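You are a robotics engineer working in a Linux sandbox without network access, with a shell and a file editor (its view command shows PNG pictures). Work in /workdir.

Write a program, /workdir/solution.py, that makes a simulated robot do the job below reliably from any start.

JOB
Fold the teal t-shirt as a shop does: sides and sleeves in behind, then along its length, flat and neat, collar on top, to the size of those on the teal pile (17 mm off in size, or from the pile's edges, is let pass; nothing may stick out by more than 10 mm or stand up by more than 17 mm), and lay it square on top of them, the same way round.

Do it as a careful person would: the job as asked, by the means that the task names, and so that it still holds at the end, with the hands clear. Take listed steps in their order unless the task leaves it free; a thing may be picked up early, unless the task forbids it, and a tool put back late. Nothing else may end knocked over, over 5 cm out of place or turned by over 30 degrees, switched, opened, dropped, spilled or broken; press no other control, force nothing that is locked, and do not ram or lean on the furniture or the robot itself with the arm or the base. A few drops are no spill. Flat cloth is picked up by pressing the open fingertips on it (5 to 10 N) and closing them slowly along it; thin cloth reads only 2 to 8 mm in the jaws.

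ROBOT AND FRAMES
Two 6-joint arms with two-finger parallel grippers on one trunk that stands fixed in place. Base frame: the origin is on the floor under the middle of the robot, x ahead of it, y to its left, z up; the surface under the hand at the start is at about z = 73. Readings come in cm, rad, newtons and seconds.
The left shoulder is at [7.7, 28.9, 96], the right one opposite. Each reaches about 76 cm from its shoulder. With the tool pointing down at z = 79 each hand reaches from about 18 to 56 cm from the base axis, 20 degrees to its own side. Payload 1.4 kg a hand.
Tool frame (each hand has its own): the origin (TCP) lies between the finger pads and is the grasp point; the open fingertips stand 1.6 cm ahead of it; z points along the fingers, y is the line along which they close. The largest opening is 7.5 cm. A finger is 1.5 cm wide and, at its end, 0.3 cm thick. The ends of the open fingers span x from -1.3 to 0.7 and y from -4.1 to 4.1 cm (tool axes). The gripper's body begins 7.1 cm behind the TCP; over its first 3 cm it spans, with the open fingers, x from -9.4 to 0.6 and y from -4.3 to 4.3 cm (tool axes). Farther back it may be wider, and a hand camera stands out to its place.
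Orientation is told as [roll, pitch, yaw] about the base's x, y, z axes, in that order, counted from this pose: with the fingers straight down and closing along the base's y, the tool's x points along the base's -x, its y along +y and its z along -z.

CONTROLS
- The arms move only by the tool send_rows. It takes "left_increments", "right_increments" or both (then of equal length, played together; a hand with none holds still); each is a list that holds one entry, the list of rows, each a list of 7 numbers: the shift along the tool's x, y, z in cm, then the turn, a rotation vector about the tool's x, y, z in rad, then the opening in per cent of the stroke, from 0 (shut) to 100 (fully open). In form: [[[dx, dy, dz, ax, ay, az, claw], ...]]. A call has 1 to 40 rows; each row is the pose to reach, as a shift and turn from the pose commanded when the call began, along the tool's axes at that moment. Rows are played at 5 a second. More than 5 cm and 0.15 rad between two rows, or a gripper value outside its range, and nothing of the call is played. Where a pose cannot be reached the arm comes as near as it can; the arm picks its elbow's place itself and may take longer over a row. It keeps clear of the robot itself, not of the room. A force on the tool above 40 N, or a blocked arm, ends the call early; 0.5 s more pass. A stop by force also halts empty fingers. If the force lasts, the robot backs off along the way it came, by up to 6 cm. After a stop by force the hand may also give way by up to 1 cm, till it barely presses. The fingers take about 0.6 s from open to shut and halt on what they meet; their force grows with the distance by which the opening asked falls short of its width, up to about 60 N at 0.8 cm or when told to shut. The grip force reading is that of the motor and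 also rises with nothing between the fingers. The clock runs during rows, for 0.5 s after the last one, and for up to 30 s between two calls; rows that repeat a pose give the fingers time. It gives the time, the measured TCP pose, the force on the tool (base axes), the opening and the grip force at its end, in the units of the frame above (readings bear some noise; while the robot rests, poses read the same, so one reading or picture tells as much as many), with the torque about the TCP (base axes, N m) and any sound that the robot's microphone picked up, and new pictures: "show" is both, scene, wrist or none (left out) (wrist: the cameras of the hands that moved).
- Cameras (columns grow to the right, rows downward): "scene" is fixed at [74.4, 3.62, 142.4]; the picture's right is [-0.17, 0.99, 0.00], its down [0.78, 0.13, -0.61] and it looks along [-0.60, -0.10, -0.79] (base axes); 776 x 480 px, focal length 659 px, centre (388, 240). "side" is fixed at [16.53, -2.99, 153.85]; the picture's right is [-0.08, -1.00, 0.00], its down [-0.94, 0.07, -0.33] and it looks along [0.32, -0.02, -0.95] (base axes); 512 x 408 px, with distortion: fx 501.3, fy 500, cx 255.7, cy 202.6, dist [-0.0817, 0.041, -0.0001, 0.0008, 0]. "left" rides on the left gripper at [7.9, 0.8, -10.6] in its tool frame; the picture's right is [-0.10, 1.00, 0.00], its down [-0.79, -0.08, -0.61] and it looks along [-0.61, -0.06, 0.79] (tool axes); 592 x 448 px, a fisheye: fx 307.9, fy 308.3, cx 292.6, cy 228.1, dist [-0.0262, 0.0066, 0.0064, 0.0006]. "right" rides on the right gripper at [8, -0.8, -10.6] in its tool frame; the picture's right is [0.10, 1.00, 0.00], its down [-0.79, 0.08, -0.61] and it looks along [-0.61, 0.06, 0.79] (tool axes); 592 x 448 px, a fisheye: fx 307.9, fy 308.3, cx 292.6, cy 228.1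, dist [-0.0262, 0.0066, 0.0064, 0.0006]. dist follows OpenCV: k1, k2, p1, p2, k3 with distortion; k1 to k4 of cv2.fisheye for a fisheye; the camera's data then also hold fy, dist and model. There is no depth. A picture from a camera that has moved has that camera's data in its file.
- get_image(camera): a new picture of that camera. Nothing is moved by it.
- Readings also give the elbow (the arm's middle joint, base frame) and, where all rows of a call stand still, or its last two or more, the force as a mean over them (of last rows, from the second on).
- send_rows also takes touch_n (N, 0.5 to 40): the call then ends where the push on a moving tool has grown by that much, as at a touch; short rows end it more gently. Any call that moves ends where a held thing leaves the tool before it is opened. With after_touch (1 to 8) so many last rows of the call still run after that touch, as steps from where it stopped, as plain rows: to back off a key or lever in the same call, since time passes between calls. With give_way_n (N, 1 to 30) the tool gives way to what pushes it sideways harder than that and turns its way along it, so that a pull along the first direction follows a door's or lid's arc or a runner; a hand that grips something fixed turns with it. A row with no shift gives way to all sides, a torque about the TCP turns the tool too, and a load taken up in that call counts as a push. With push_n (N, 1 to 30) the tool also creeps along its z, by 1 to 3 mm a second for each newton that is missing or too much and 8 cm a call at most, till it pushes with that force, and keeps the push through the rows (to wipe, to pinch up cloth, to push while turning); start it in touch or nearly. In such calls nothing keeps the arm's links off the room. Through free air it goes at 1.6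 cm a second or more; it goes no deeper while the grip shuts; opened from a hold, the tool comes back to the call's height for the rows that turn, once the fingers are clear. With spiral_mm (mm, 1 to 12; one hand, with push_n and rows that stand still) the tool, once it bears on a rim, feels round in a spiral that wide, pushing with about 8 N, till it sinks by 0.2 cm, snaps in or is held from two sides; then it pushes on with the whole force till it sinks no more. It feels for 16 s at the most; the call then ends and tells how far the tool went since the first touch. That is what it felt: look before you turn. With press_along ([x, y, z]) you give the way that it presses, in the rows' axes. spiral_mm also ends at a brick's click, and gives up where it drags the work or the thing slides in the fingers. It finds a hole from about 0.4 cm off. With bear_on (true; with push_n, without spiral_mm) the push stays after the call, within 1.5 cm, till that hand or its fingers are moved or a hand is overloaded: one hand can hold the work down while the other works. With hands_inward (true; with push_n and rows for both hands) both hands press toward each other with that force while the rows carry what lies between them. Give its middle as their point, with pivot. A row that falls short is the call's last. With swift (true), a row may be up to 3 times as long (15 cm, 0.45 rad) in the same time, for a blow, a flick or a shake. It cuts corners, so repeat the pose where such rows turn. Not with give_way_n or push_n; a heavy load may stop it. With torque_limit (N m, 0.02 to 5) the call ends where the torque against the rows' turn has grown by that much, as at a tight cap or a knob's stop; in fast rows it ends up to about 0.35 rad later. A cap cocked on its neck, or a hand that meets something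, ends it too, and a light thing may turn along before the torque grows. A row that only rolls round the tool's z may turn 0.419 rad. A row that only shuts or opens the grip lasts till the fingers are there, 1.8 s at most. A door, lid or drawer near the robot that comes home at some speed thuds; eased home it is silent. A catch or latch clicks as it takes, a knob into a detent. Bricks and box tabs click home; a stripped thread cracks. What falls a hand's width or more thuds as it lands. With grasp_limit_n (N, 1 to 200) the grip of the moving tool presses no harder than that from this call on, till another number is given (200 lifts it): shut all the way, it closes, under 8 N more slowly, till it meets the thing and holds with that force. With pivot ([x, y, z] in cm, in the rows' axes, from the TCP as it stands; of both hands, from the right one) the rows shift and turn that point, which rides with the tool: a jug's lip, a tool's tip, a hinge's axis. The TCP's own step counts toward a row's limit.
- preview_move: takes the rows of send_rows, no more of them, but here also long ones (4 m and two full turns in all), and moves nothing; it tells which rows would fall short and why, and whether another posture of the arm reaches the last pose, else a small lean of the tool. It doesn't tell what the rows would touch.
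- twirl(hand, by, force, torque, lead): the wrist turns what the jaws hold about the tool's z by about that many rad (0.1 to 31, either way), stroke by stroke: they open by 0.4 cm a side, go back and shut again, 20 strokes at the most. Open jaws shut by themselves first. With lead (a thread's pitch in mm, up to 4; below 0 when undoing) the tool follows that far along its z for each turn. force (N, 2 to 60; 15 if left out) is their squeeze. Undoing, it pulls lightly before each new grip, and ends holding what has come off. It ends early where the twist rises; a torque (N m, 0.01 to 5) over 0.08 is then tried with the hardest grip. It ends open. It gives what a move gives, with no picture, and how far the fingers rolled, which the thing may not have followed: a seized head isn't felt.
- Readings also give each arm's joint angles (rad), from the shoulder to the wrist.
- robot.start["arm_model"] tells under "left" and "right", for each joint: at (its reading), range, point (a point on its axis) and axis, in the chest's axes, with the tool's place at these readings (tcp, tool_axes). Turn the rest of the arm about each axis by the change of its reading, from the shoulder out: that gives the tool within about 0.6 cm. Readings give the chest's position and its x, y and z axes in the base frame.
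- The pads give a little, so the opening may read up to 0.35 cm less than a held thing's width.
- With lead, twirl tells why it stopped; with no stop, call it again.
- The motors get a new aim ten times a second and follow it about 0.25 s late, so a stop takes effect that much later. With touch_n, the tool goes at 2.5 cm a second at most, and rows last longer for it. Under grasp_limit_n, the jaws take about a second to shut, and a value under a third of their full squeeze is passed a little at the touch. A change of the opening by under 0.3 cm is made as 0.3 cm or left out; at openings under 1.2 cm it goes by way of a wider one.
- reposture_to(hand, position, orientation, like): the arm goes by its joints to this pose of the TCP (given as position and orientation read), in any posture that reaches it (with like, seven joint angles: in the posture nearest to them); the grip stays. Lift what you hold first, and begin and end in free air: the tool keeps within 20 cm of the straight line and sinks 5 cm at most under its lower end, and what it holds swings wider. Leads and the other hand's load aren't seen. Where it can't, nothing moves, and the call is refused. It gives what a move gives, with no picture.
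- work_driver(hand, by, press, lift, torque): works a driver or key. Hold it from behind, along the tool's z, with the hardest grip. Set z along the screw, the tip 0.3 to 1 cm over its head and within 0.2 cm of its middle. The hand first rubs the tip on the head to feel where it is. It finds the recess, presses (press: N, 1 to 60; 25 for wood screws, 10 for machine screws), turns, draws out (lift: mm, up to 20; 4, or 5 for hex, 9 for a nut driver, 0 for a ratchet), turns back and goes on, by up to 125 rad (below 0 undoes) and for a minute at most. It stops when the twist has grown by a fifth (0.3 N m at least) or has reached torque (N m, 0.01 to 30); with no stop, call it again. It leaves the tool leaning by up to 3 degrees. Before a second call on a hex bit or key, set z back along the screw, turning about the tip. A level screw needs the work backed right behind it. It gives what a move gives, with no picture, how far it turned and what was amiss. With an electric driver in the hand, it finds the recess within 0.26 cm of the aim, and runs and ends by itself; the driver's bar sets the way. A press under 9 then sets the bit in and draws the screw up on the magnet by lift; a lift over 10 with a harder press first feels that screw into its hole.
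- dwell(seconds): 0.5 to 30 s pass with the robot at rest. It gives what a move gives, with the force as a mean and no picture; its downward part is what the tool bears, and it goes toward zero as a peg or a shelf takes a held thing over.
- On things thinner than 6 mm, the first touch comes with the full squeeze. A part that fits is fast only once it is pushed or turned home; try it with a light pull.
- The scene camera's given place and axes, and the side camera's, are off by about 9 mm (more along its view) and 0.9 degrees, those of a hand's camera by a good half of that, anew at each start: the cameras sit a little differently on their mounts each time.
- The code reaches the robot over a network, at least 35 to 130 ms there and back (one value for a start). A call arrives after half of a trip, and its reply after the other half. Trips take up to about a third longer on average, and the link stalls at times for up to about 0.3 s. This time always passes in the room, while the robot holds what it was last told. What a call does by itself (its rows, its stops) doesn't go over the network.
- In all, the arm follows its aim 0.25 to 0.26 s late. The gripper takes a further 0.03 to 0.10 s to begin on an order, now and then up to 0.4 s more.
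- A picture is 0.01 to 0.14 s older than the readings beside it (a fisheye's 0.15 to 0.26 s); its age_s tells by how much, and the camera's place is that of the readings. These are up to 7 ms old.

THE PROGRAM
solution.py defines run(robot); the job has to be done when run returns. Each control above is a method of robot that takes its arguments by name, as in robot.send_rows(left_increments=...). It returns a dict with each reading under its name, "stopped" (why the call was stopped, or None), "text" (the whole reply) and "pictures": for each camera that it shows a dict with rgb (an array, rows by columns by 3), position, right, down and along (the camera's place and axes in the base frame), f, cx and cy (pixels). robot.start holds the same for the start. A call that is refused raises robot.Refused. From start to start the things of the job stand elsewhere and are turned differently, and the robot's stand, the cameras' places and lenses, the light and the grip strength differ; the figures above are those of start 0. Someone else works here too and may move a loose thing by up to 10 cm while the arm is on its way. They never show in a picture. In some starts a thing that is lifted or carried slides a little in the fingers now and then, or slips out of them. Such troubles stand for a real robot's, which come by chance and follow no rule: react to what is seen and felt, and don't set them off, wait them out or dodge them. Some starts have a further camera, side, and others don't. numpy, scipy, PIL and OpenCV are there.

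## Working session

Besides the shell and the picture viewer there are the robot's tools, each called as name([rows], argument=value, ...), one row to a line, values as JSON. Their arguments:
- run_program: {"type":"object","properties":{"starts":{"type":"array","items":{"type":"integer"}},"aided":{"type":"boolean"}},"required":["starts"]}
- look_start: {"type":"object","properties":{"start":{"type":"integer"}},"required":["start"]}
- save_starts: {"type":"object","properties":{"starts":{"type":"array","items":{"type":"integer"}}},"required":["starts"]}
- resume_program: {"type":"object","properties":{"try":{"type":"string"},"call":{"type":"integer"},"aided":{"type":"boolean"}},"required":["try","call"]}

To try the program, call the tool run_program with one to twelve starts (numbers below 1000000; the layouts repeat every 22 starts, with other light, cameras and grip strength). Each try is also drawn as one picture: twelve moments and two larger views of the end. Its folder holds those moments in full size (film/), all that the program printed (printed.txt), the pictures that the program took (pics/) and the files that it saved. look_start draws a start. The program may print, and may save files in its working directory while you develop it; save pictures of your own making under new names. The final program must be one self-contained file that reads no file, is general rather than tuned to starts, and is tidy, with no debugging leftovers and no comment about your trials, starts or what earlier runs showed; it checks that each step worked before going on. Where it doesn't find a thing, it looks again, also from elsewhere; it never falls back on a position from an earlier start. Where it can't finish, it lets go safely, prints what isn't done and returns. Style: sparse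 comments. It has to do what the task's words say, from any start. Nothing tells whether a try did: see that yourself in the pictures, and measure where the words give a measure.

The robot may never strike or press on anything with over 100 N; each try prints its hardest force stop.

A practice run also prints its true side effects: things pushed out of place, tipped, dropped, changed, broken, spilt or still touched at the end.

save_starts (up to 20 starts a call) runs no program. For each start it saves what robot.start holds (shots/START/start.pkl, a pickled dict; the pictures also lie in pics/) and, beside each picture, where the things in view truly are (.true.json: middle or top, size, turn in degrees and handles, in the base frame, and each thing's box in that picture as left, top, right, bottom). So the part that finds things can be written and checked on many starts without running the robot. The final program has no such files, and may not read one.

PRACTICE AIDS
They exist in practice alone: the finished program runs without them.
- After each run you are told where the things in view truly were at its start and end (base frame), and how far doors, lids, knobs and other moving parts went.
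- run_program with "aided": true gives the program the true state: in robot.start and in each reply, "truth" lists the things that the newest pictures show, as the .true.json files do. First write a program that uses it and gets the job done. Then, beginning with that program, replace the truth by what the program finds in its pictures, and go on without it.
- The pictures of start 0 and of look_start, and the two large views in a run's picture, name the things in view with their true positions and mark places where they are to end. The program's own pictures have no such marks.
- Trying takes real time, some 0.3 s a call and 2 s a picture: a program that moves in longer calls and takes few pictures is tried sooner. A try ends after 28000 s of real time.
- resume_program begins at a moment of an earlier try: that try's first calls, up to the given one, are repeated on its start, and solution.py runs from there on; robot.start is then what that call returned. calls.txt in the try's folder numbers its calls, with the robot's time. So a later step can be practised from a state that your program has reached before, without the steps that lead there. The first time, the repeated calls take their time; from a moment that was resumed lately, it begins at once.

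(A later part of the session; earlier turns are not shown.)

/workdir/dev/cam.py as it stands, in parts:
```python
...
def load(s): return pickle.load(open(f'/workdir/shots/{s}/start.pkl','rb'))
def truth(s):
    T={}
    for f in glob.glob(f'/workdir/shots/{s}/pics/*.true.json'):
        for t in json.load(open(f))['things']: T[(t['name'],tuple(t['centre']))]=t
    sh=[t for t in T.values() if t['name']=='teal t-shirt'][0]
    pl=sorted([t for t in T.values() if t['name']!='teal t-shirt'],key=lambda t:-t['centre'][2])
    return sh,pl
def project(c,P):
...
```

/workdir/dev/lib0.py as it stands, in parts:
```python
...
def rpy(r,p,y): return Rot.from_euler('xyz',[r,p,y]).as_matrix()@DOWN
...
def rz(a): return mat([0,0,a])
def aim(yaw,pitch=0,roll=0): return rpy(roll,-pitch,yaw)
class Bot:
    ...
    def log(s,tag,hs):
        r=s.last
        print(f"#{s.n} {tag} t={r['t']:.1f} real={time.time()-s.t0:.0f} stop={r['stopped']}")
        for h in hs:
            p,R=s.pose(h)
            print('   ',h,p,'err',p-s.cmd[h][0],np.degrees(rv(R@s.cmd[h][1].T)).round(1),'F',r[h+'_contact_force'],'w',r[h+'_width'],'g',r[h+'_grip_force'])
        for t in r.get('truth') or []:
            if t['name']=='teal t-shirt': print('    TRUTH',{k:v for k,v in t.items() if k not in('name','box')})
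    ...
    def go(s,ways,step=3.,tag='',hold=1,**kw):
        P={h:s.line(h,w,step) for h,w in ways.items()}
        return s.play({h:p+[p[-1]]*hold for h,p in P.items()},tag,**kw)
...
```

View /workdir/runs/003_start0/film.png

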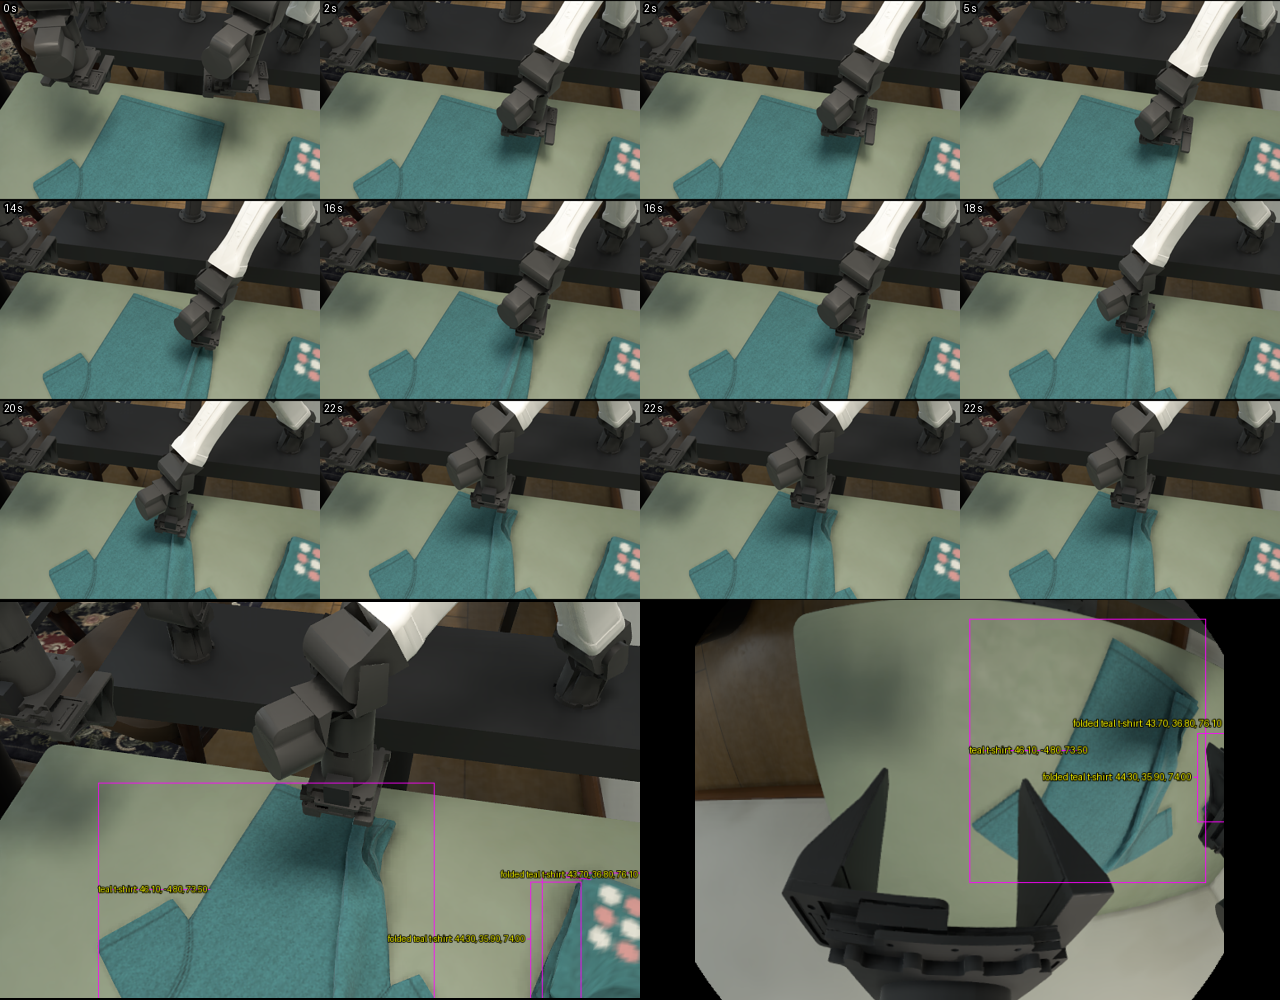

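```bash
cd /workdir; which gcc g++ cc clang tcc; python3 -c "import numba" ; cat > dev/m.py <<'E'
import sys,cv2,glob,numpy as np
# montage: m.py cols width files...
cols,w=int(sys.argv[1]),int(sys.argv[2]); fs=sys.argv[3:]
ims=[cv2.imread(f) for f in fs]
h=max(int(w*i.shape[0]/i.shape[1]) for i in ims)
out=np.zeros((h*((len(fs)+cols-1)//cols),w*cols,3),np.uint8)
for k,(f,i) in enumerate(zip(fs,ims)):
    i=cv2.resize(i,(w,int(w*i.shape[0]/i.shape[1])),interpolation=cv2.INTER_AREA if w<i.shape[1] else cv2.INTER_CUBIC)
    cv2.putText(i,'/'.join(f.split('/')[-3:]).replace('/pics','').replace('runs/','')[:-4],(4,14),0,0.45,(0,255,255),1)
    out[k//cols*h:k//cols*h+i.shape[0],k%cols*w:k%cols*w+w]=i
cv2.imwrite('/workdir/dev/m.png',out)
E
python3 dev/m.py 3 520 runs/003_start0/pics/00[2-7]_left.png
```

```text
which: no gcc in (/usr/local/sbin:/usr/local/bin:/usr/sbin:/usr/bin:/sbin:/bin)
which: no g++ in (/usr/local/sbin:/usr/local/bin:/usr/sbin:/usr/bin:/sbin:/bin)
which: no cc in (/usr/local/sbin:/usr/local/bin:/usr/sbin:/usr/bin:/sbin:/bin)
which: no clang in (/usr/local/sbin:/usr/local/bin:/usr/sbin:/usr/bin:/sbin:/bin)
which: no tcc in (/usr/local/sbin:/usr/local/bin:/usr/sbin:/usr/bin:/sbin:/bin)
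Traceback (most recent call last):
  File "<string>", line 1, in <module>
    import numba
ModuleNotFoundError: No module named 'numba'
```

View /workdir/dev/m.png

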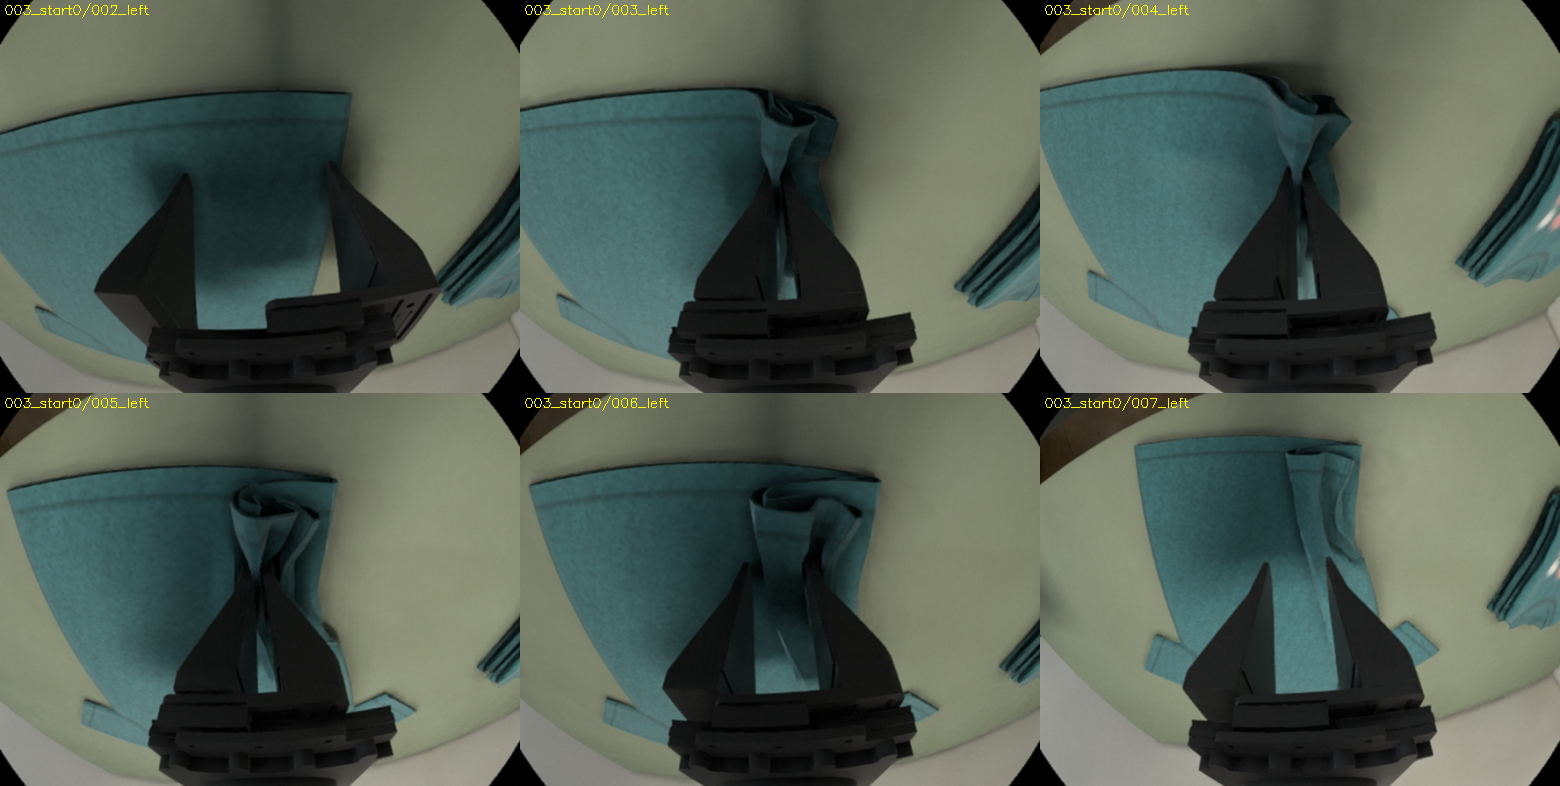

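```bash
cd /workdir; cat > dev/v1.py <<'E'
import sys; sys.path.insert(0,'/workdir/dev')
from cam import *
rows=[]
for s in (0,2,4,9):
    st=load(s); r=[]
    for c in ('left','right'):
        im=cv2.GaussianBlur(st['pictures'][c]['rgb'].astype(np.float32),(0,0),1)+4
        a=np.log(im[...,1]/im[...,0]); b=np.log(im[...,2]/im[...,1])
        r+= [np.clip(a*300+60,0,255),np.clip(b*400+160,0,255)]
    rows.append(np.hstack(r))
cv2.imwrite('/workdir/dev/o.png',cv2.resize(np.vstack(rows).astype(np.uint8),None,fx=.6,fy=.6,interpolation=cv2.INTER_AREA))
for s in range(22):
    st=load(s); sh,pl=truth(s); oc=np.array(sh['own_corners']); o=(oc[0]+oc[1])/2; v=(oc[1]-oc[0]); v/=np.linalg.norm(v); u=np.array([v[1],-v[0],0])
    out=[]
    for c in ('left','right'):
        C=st['pictures'][c]; im=cv2.GaussianBlur(C['rgb'],(0,0),3)
        q=project(C,np.array([o+5*u,o+5*u+v*(22 if c=='left' else -22)])).astype(int)
        out+=[im[np.clip(y,0,447),np.clip(x,0,591)].tolist() for x,y in q]+[im[400,296].tolist()]
    print(s,out)
E
python3 dev/v1.py
```

```text
0 [[64, 104, 103], [108, 114, 94], [24, 24, 24], [73, 128, 131], [130, 149, 128], [45, 49, 49]]
1 [[42, 72, 75], [100, 106, 91], [16, 17, 17], [53, 91, 97], [71, 81, 71], [28, 31, 32]]
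2 [[41, 66, 65], [93, 96, 78], [14, 14, 13], [47, 79, 79], [110, 119, 100], [24, 25, 24]]
3 [[66, 107, 106], [106, 111, 91], [23, 24, 24], [50, 86, 87], [81, 90, 75], [16, 18, 19]]
4 [[60, 96, 93], [90, 94, 76], [37, 37, 35], [62, 100, 94], [116, 121, 95], [44, 42, 39]]
5 [[48, 77, 74], [120, 120, 96], [26, 26, 24], [43, 70, 69], [98, 101, 82], [45, 43, 40]]
6 [[62, 95, 91], [117, 116, 92], [31, 29, 27], [62, 98, 100], [78, 83, 71], [19, 19, 19]]
7 [[60, 94, 89], [90, 91, 72], [18, 17, 16], [59, 91, 86], [101, 101, 79], [11, 11, 10]]
8 [[62, 101, 98], [78, 84, 69], [17, 17, 16], [63, 99, 94], [76, 80, 63], [37, 36, 33]]
9 [[45, 81, 85], [88, 99, 86], [29, 32, 34], [40, 70, 70], [62, 68, 58], [7, 7, 7]]
10 [[49, 84, 89], [97, 103, 90], [17, 18, 18], [52, 89, 95], [112, 123, 109], [14, 16, 17]]
11 [[52, 90, 92], [86, 96, 81], [26, 28, 30], [55, 93, 93], [91, 100, 85], [33, 34, 35]]
12 [[62, 105, 105], [144, 155, 129], [13, 15, 16], [58, 100, 99], [79, 89, 73], [80, 85, 76]]
13 [[66, 106, 105], [81, 85, 69], [24, 24, 24], [60, 98, 95], [57, 63, 51], [15, 15, 15]]
14 [[57, 87, 84], [96, 98, 79], [30, 30, 28], [63, 103, 101], [126, 135, 112], [41, 42, 42]]
15 [[63, 89, 82], [90, 81, 62], [2, 1, 1], [63, 102, 98], [67, 70, 56], [16, 17, 16]]
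16 [[63, 99, 95], [134, 134, 107], [75, 71, 62], [71, 105, 101], [118, 114, 93], [74, 67, 61]]
17 [[55, 92, 91], [90, 96, 79], [25, 25, 24], [60, 95, 93], [86, 88, 72], [34, 32, 31]]
18 [[59, 96, 94], [89, 94, 77], [31, 32, 30], [70, 107, 102], [74, 77, 62], [172, 163, 144]]
19 [[73, 114, 110], [126, 126, 102], [182, 173, 156], [62, 102, 100], [100, 106, 88], [164, 164, 149]]
20 [[49, 76, 77], [69, 70, 59], [17, 16, 17], [46, 76, 78], [53, 60, 52], [32, 32, 32]]
21 [[76, 128, 131], [113, 123, 105], [9, 9, 10], [75, 129, 132], [114, 127, 109], [18, 21, 24]]
```

View /workdir/dev/o.png

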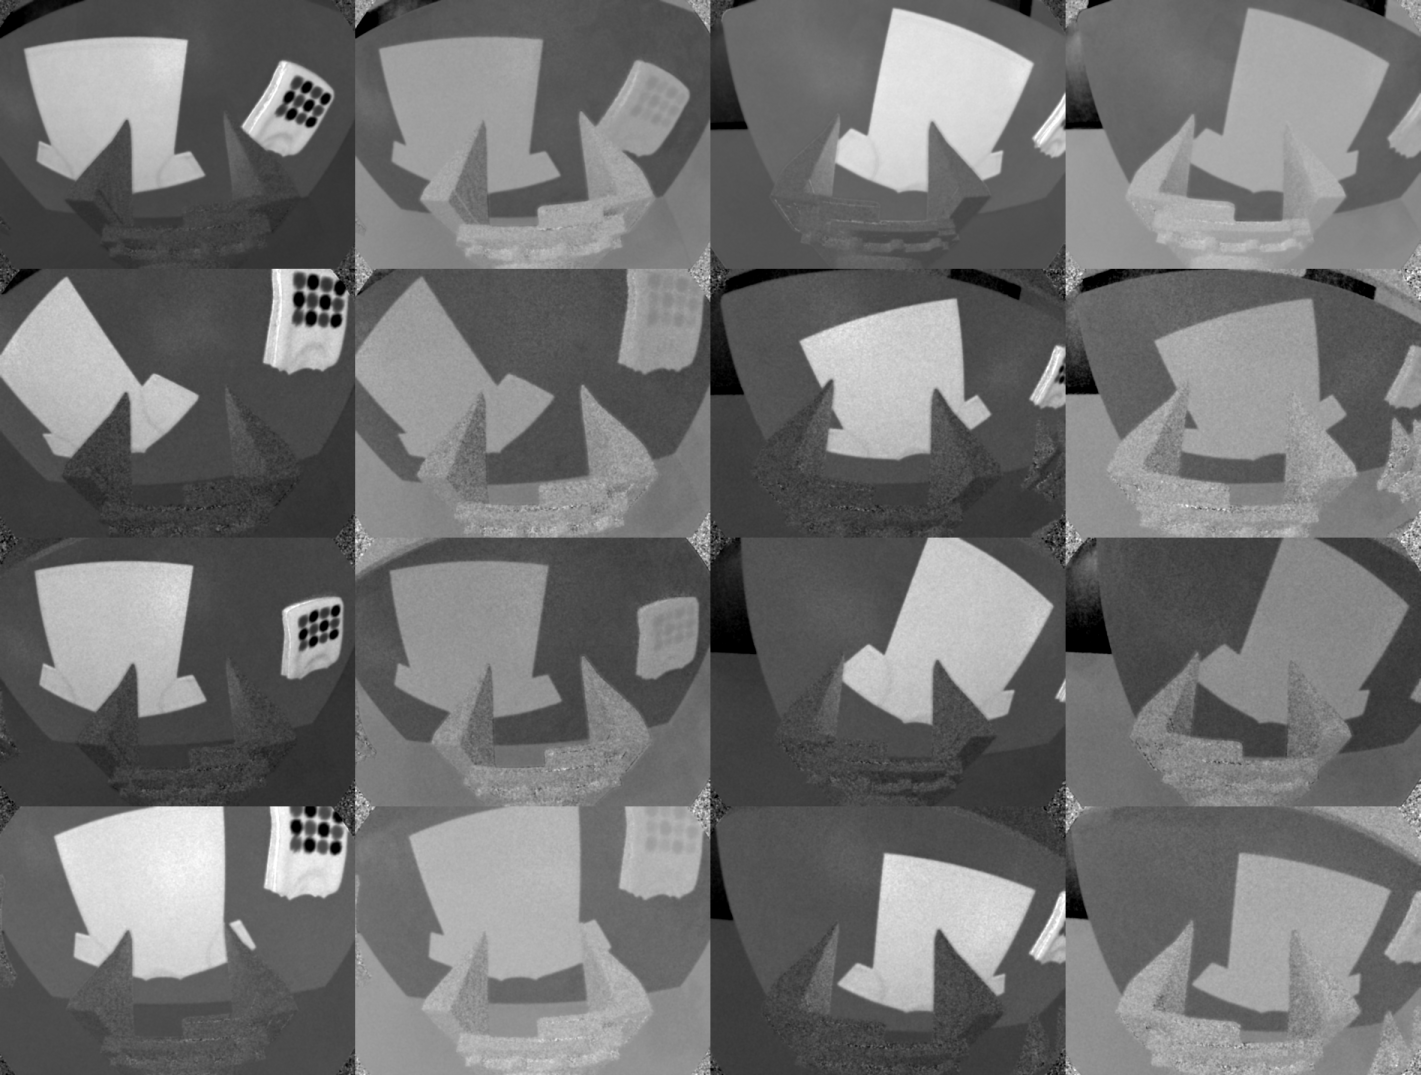

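```bash
cd /workdir; cat > dev/vis0.py <<'E'
import numpy as np, cv2
from scipy.spatial.transform import Rotation as Rot
from scipy.ndimage import map_coordinates
from scipy.optimize import least_squares
from cam import project
def mat(v): return Rot.from_rotvec(v).as_matrix()
def moved(c,d):
    R=mat(d[3:6]); e=dict(c); e['position']=np.asarray(c['position'])+d[:3]
    for k in('right','down','along'): e[k]=R@np.asarray(c[k])
    return e
def classes(rgb):
    im=cv2.GaussianBlur(rgb.astype(np.float32),(0,0),0.8)+3
    a=np.log(im[...,1]/im[...,0]); b=np.log(im[...,2]/im[...,1]); g=im[...,1]
    green=(a-b>0.1)&(b<-0.06)&(b>-0.45)&(a>-0.15)&(a<0.25)&(g>35)
    a0,b0=np.median(a[green]),np.median(b[green])
    a-=a0; b-=b0
    teal=(a>0.19)&(b>0.03)&(g>18)
    table=(abs(a)<0.1)&(abs(b)<0.085)&(g>22)
    return a,teal,table
def outline(half,step=1.0):
    P=np.array(half+[(u,-v) for u,v in half[::-1] if v>0]); pts=[];tan=[]
    for a,b in zip(P,np.roll(P,-1,0)):
        L=np.linalg.norm(b-a); n=max(1,int(round(L/step)))
        for k in range(n): pts.append(a+(b-a)*(k+.5)/n); tan.append((b-a)/L)
    tan=np.array(tan)
    return np.array(pts),np.c_[-tan[:,1],tan[:,0]]
def edges(c,cl,P,N,reach):
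    a,teal,table=cl
    q=project(c,P); t=project(c,P+0.1*np.cross(N,[0,0,1]))-q; n=np.c_[t[:,1],-t[:,0]]; n/=np.linalg.norm(n,axis=1)[:,None]+1e-9
    n*=np.sign(((project(c,P+0.1*N)-q)*n).sum(1))[:,None]
    s=np.arange(-reach-4,reach+4.01,1.); X=q[:,None]+s[None,:,None]*n[:,None]
    smp=lambda im,o: map_coordinates(im,[X[...,1],X[...,0]],order=o,cval=0)
    A,T,B=smp(a,1),smp(teal.astype(np.uint8),0)>0,smp(table.astype(np.uint8),0)>0
    ok=T[:,4:-4]&~T[:,5:-3]&T[:,2:-6]&T[:,1:-7]&B[:,8:]&B[:,7:-1]
    cost=np.where(ok,abs(s[4:-4]),1e9); k=cost.argmin(1)+4; good=cost.min(1)<1e9; i=np.arange(len(q))
    hi=(A[i,k-3]+A[i,k-2])/2; lo=(A[i,k+4]+A[i,k+3])/2
    w=np.clip((np.stack([A[i,k+j] for j in range(-1,3)],1)-lo[:,None])/(hi-lo+1e-6)[:,None],0,1)
    off=s[k]-1.5+w.sum(1)
    return good,q+off[:,None]*n,n
E
cat > dev/v2.py <<'E'
import sys; sys.path.insert(0,'/workdir/dev')
from cam import *; from vis0 import *
np.set_printoptions(precision=2,suppress=True,linewidth=160)
half=[(0,0),(0,16.65),(13,16.65),(26.2,16.65),(24.8,20.2),(34.3,25.7),(41.3,13.5),(43.8,7),(45,5.3),(43.7,2.8),(43.4,0)]
pts,nrm=outline(half); res=[[] for _ in pts]; D={}
for s in range(22):
    st=load(s); sh,pl=truth(s); oc=np.array(sh['own_corners']); o=(oc[0]+oc[1])/2; v=(oc[1]-oc[0])+oc[2]-oc[3]; v[2]=0; v/=np.linalg.norm(v); u=np.array([v[1],-v[0],0]); o[2]=73.4
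    P=o+pts[:,:1]*u+pts[:,1:]*v; N=nrm[:,:1]*u+nrm[:,1:]*v
    line=f'{s}'
    for cn in ('left','right','side','scene'):
        c=st['pictures'][cn]; cl=classes(c['rgb']); d=np.zeros(6)
        sig=np.r_[[1.0]*3,[0.06 if cn in('left','right') else 0.012]*3]
        for reach in (30,30,15,8,4,3):
            g,e,n=edges(moved(c,d),cl,P,N,reach)
            f=lambda d: np.r_[((project(moved(c,d),P[g])-e[g])*n[g]).sum(1)/(reach/6+0.3),d/sig]
            d=least_squares(f,d,loss='cauchy').x
        c2=moved(c,d); r=((e-project(c2,P))*n).sum(1); sc=((project(c2,P+N*.1)-project(c2,P))*n).sum(1)*10
        for i in np.where(g)[0]: res[i].append(r[i]/sc[i])
        line+=f' | {cn} {g.sum()} {np.sqrt(np.mean(r[g]**2)):.2f} {d[:3]} {np.degrees(d[3:]).round(1)}' if cn!='scene' else ''
        D[s,cn]=d
    print(line)
for p,r in zip(pts,res):
    if p[1]>=0: print(p,len(r),np.round(np.median(r),2) if r else None,end='; ')
E
python3 dev/v2.py
```

```text
0 | left 149 0.97 [ 0.05 -0.79  0.32] [ 2.9 -1.4  3. ] | right 142 0.90 [-0.07  0.21  1.41] [ 0.8  2.1 -4. ] | side 111 0.49 [-0.29 -0.33 -0.25] [ 0.1 -0.7 -0.2]
1 | left 151 0.77 [ 0.23  1.06 -1.21] [-0.5 -0.2 -2.9] | right 128 0.79 [-0.41 -0.29  0.19] [ 1.  -1.7 -2.1] | side 103 0.73 [-0.1   1.4  -0.08] [-0.7  0.1  0.2]
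2 | left 134 1.24 [ 0.1   0.2  -0.35] [ 1.4 -0.6 -2. ] | right 144 0.83 [ 0.41  0.53 -0.05] [ 0.7  0.8 -2.9] | side 122 0.50 [-0.93 -1.16 -0.1 ] [ 0.7 -0.1  0.9]
3 | left 145 1.13 [-0.8   0.38  0.32] [ 2.9  0.7 -0.3] | right 126 0.72 [-0.35  0.35 -0.2 ] [-0.3 -2.4 -1.9] | side 89 0.49 [ 0.55 -0.3   1.75] [0.2 0.6 0. ]
4 | left 155 0.97 [-0.89 -0.44  0.54] [-0.3 -1.1  0.5] | right 138 1.07 [ 0.29 -0.63  0.96] [-1.7  1.9 -1.1] | side 138 0.66 [0.17 0.5  1.07] [-0.3  0.4  0.3]
5 | left 108 0.32 [-0.11  0.56  0.72] [-0.8 -0.2 -0.7] | right 148 1.07 [-0.06  0.19  0.66] [ 0.6  0.2 -3.1] | side 133 0.83 [-0.25  0.23  1.15] [-0.1  0.1 -0.2]
6 | left 150 0.92 [-1.08 -0.27 -0.09] [ 1.3 -5.2 -1.9] | right 141 0.90 [ 0.57 -0.78  0.26] [-3.7  3.8 -0.6] | side 87 0.25 [ 0.25 -0.07  0.6 ] [ 0.3 -0.5 -0.6]
7 | left 142 0.85 [-0.09  0.07  0.58] [-0.8  0.5  3. ] | right 149 0.90 [ 0.23 -0.03 -0.22] [-2.3 -0.   1.4] | side 96 0.49 [ 0.05 -1.05  0.81] [ 0.4 -0.4 -0.1]
8 | left 146 0.95 [0.22 0.36 0.7 ] [0.5 1.  2.6] | right 151 0.99 [-0.97 -0.2   0.5 ] [ 0.2 -1.6  3.4] | side 109 0.55 [-0.23  1.06  0.11] [-0.9 -0.3 -0.2]
9 | left 135 1.01 [-0.67 -0.53  0.3 ] [-1.1 -2.2  1.1] | right 147 1.06 [ 0.63 -0.46 -0.11] [-1.8  0.9  0.2] | side 73 0.61 [ 0.02 -0.51 -0.75] [0.3 0.1 1.2]
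10 | left 143 1.11 [-0.4  -0.57  0.36] [-0.1  0.7  3.8] | right 132 1.05 [-0.21 -0.42  0.4 ] [ 0.5  1.8 -0.7] | side 100 0.32 [-0.39  0.38  1.72] [-0.   0.2 -0.2]
11 | left 145 0.93 [0.2  0.9  0.41] [ 3.5  1.  -2. ] | right 127 0.74 [-0.61  0.16  1.03] [ 3.4 -0.3 -0.9] | side 140 1.12 [-0.88 -0.28 -0.15] [ 0.1 -0.2  0.1]
12 | left 118 0.40 [0.54 0.88 0.24] [-1.   2.2  0.1] | right 147 0.95 [-1.1  -0.27 -0.6 ] [ 0.4 -2.6  3.5] | side 98 0.49 [-3.13 -1.93 -3.81] [ 1.  -3.   0.1]
13 | left 146 0.88 [0.07 1.2  0.62] [ 1.6  1.9 -1.8] | right 156 0.98 [ 0.71 -0.05  0.16] [-1.5  1.6  3. ] | side 113 0.39 [-0.65  0.63  1.48] [-0.3 -0.5 -0.1]
14 | left 145 1.04 [-0.43  0.34  0.91] [-1.8  1.9  2.6] | right 148 0.83 [0.04 0.42 0.72] [ 1.8 -0.4 -1.3] | side 118 0.91 [-0.15  0.21  0.83] [0.2 0.4 0.7]
15 | left 138 1.04 [-1.16 -0.74  0.73] [ 0.2 -3.5 -0.6] | right 151 1.00 [ 0.21 -0.41  0.55] [-1.2  0.7  2.4] | side 85 0.25 [-1.28 -0.45  0.57] [-0.2  0.4 -0.4]
16 | left 147 0.83 [-0.33 -0.52 -0.94] [ 1.1 -3.1 -2.1] | right 134 1.05 [ 0.44 -0.23 -0.78] [ 0.9 -0.9 -1.4] | side 104 0.64 [0.73 1.7  0.63] [-1.5  1.  -0.1]
17 | left 138 0.86 [-0.05  0.24  0.11] [-1.3  1.  -2. ] | right 149 0.93 [-0.39  0.5   0.22] [ 1.9 -1.1 -3. ] | side 101 0.33 [-0.47 -0.07  1.06] [0.3 0.1 0.1]
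18 | left 157 0.95 [0.26 0.56 1.45] [0.9 4.1 0.5] | right 141 0.88 [ 0.19  0.11 -1.19] [-2.2 -1.7 -0.1] | side 107 0.32 [ 0.23  0.15 -0.44] [-0.2 -0.1 -0.1]
19 | left 157 0.98 [-0.   -0.31 -0.85] [-1.  -1.7  1.9] | right 142 1.03 [ 1.08  0.32 -0.22] [-3.1  1.9 -0.4] | side 91 0.49 [-0.36  1.28  1.48] [-0.2  0.2  0.1]
20 | left 151 0.90 [0.02 0.39 0.13] [-0.6  1.   0.4] | right 140 0.79 [ 0.11 -1.49  0.91] [0.5 1.9 4.6] | side 113 0.64 [ 0.17  1.37 -0.05] [-0.9 -0.1 -0.6]
21 | left 150 0.96 [ 0.24  0.34 -0.14] [ 0.7 -0.1  0.3] | right 137 0.73 [-0.25 -0.14  1.09] [-0.8 -0.2  1.9] | side 90 0.28 [-0.35  0.06 -0.24] [-0.1 -0.1  0.4]
[0.   0.49] 79 0.0; [0.   1.47] 81 -0.0; [0.   2.45] 79 0.01; [0.   3.43] 78 0.01; [0.   4.41] 78 0.0; [0.   5.39] 78 0.01; [0.   6.37] 78 0.0; [0.   7.35] 76 0.0; [0.   8.32] 76 0.0; [0.  9.3] 73 0.01; [ 0.   10.28] 74 0.01; [ 0.   11.26] 73 -0.0; [ 0.   12.24] 73 0.02; [ 0.   13.22] 74 0.01; [ 0.  14.2] 71 0.01; [ 0.   15.18] 69 0.03; [ 0.   16.16] 69 -0.01; [ 0.5  16.65] 69 0.01; [ 1.5  16.65] 72 -0.0; [ 2.5  16.65] 73 0.0; [ 3.5  16.65] 73 -0.0; [ 4.5  16.65] 74 -0.0; [ 5.5  16.65] 73 -0.0; [ 6.5  16.65] 74 -0.0; [ 7.5  16.65] 75 -0.0; [ 8.5  16.65] 74 -0.02; [ 9.5  16.65] 72 -0.01; [10.5  16.65] 71 -0.01; [11.5  16.65] 69 -0.01; [12.5  16.65] 69 -0.02; [13.51 16.65] 70 -0.01; [14.52 16.65] 66 -0.02; [15.54 16.65] 67 -0.03; [16.55 16.65] 66 -0.02; [17.57 16.65] 68 -0.03; [18.58 16.65] 70 -0.04; [19.6  16.65] 69 -0.04; [20.62 16.65] 68 -0.04; [21.63 16.65] 68 -0.05; [22.65 16.65] 67 -0.05; [23.66 16.65] 65 -0.04; [24.68 16.65] 64 -0.04; [25.69 16.65] 51 -0.0; [26.02 17.09] 39 -0.23; [25.68 17.98] 59 -0.24; [25.32 18.87] 57 -0.24; [24.98 19.76] 56 -0.22; [25.23 20.45] 45 0.16; [26.1  20.95] 55 0.27; [26.96 21.45] 53 0.27; [27.82 21.95] 51 0.32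; [28.69 22.45] 50 0.37; [29.55 22.95] 50 0.39; [30.41 23.45] 50 0.44; [31.28 23.95] 48 0.46; [32.14 24.45] 45 0.48; [33.   24.95] 46 0.51; [33.87 25.45] 43 0.41; [34.55 25.26] 48 0.02; [35.05 24.39] 47 0.12; [35.55 23.52] 45 0.11; [36.05 22.65] 49 0.12; [36.55 21.78] 49 0.15; [37.05 20.91] 50 0.12; [37.55 20.04] 49 0.14; [38.05 19.16] 49 0.13; [38.55 18.29] 48 0.11; [39.05 17.42] 50 0.1; [39.55 16.55] 49 0.07; [40.05 15.68] 51 0.04; [40.55 14.81] 52 -0.08; [41.05 13.94] 52 -0.2; [41.48 13.04] 52 -0.23; [41.84 12.11] 54 -0.23; [42.19 11.18] 57 -0.22; [42.55 10.25] 57 -0.19; [42.91  9.32] 60 -0.19; [43.26  8.39] 62 -0.15; [43.62  7.46] 63 -0.14; [44.1   6.58] 63 -0.14; [44.7   5.72] 62 -0.06; [44.78  4.88] 65 0.02; [44.35  4.05] 66 -0.08; [43.92  3.22] 64 0.01; [43.65  2.33] 69 0.06; [43.55  1.4 ] 69 0.01; [43.45  0.47] 69 0.05; 
```

```bash
cd /workdir; cat > dev/v3.py <<'E'
import sys; sys.path.insert(0,'/workdir/dev')
from cam import *; from kin import rpy
ims=[]
for s,h in ((0,'left'),(1,'right'),(20,'right'),(15,'left')):
    st=load(s); c=st['pictures'][h]; p=np.array(st[h+'_position']); R=rpy(*st[h+'_orientation'])
    print(R.T@(c['position']-p), (R.T@np.array([c['right'],c['down'],c['along']]).T).T.round(3).tolist())
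    im=np.clip((c['rgb']/255.)**0.6*300,0,255).astype(np.uint8)[150:310,130:450]
    im=cv2.resize(im,None,fx=2.5,fy=2.5,interpolation=cv2.INTER_CUBIC)
    for x in (0.7,-1.3):
        for y in (-4.1,-3.75,3.75,4.1):
            q=(project(c,p+R@[x,y,1.6])-[130,150]+.5)*2.5
            cv2.circle(im,tuple(q.astype(int)),2,(255,0,0) if x>0 else (255,255,0),-1)
    ims.append(im)
cv2.imwrite('/workdir/dev/o.png',np.vstack([np.hstack(ims[:2]),np.hstack(ims[2:])])[:,:,::-1])
E
python3 dev/v3.py
```

```text
[  7.95622209   0.74821417 -10.62495203] [[-0.098, 0.995, 0.002], [-0.788, -0.077, -0.611], [-0.608, -0.061, 0.792]]
[  7.91636811  -0.79123693 -10.51182002] [[0.097, 0.995, 0.001], [-0.785, 0.077, -0.614], [-0.612, 0.059, 0.789]]
[  7.94322991  -0.7277939  -10.57921616] [[0.099, 0.995, 0.003], [-0.787, 0.08, -0.612], [-0.609, 0.059, 0.791]]
[  7.9349674    0.84079468 -10.61967309] [[-0.097, 0.995, 0.0], [-0.788, -0.076, -0.611], [-0.608, -0.06, 0.792]]
```

View /workdir/dev/o.png

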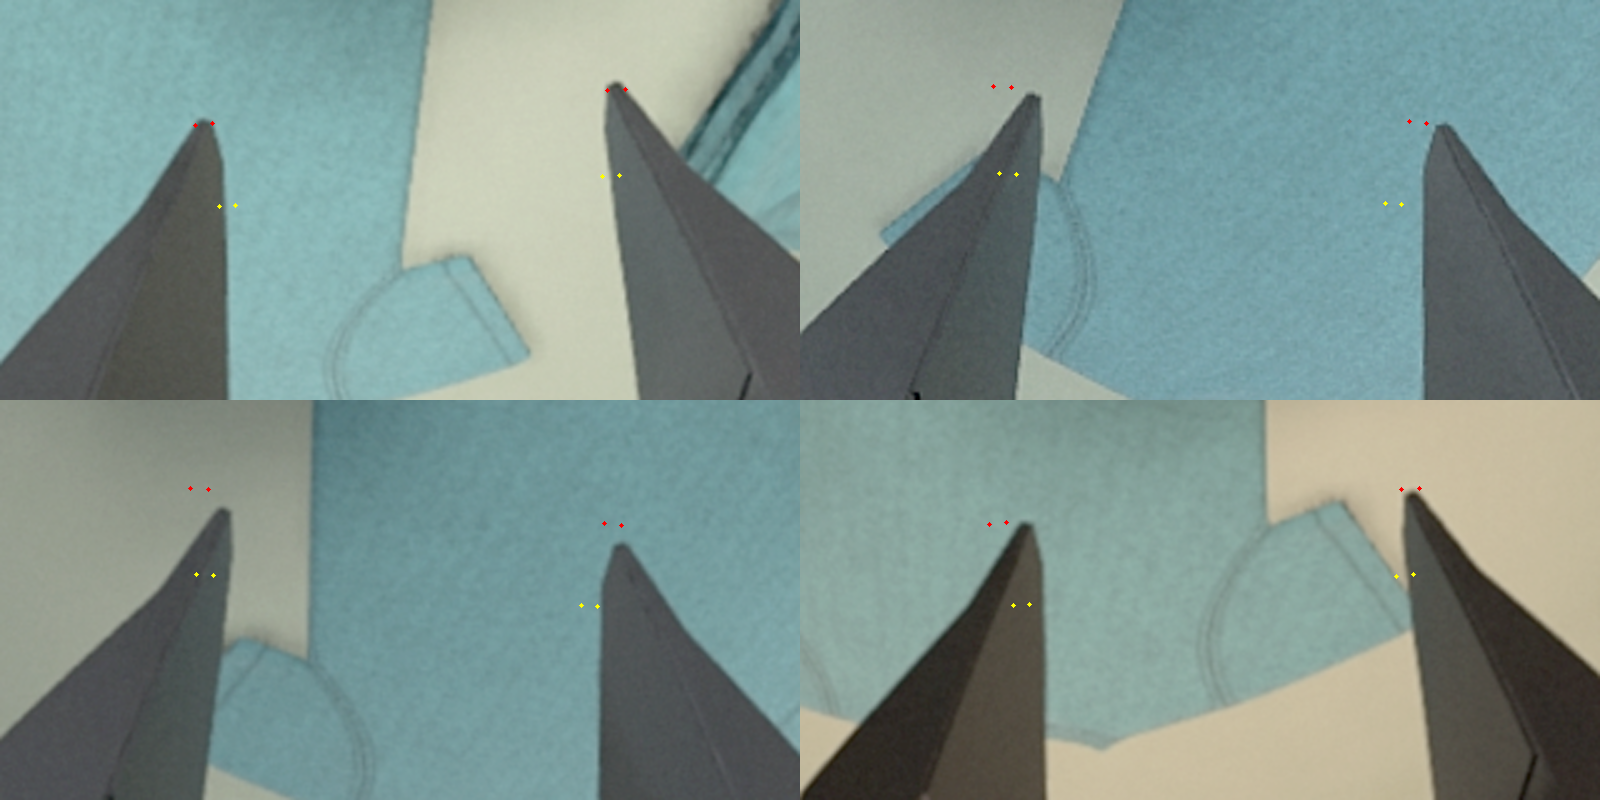

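```bash
cd /workdir; cat > dev/e2.py <<'E'
def run(robot):
    b=Bot(robot); rng=np.random.default_rng(1); log=[dict(robot.start)]
    for i in range(24):
        W={}
        for h,sg in (('left',1),('right',-1)):
            if i%3==0:
                a=-sg*rng.uniform(-0.1,0.55); r=rng.uniform(28,52); z=rng.uniform(80,92)
                p=np.array([6+r*np.cos(a),sg*max(11,30+sg*r*np.sin(a)),z]); R=aim(a,max(0,(r-44)/25))@rz(rng.uniform(-1.2,1.2))
            else:
                p,R=b.cmd[h]; p=p+rng.normal(size=3)*[1,1,1.5]*(1 if i%3==1 else 0.4)
            W[h]=[(p,R,100)]
        r=b.go(W,step=4,hold=i%2,show='wrist' if i%3==0 else None) if i%3==0 else b.go(W,step=4,hold=i%2)
        r=dict(r); r['cmd']=dict(b.cmd); log.append(r)
    pickle.dump(log,open('log.pkl','wb'))
E
cat dev/lib0.py dev/e2.py > solution.py
```

```text
(no output)
```

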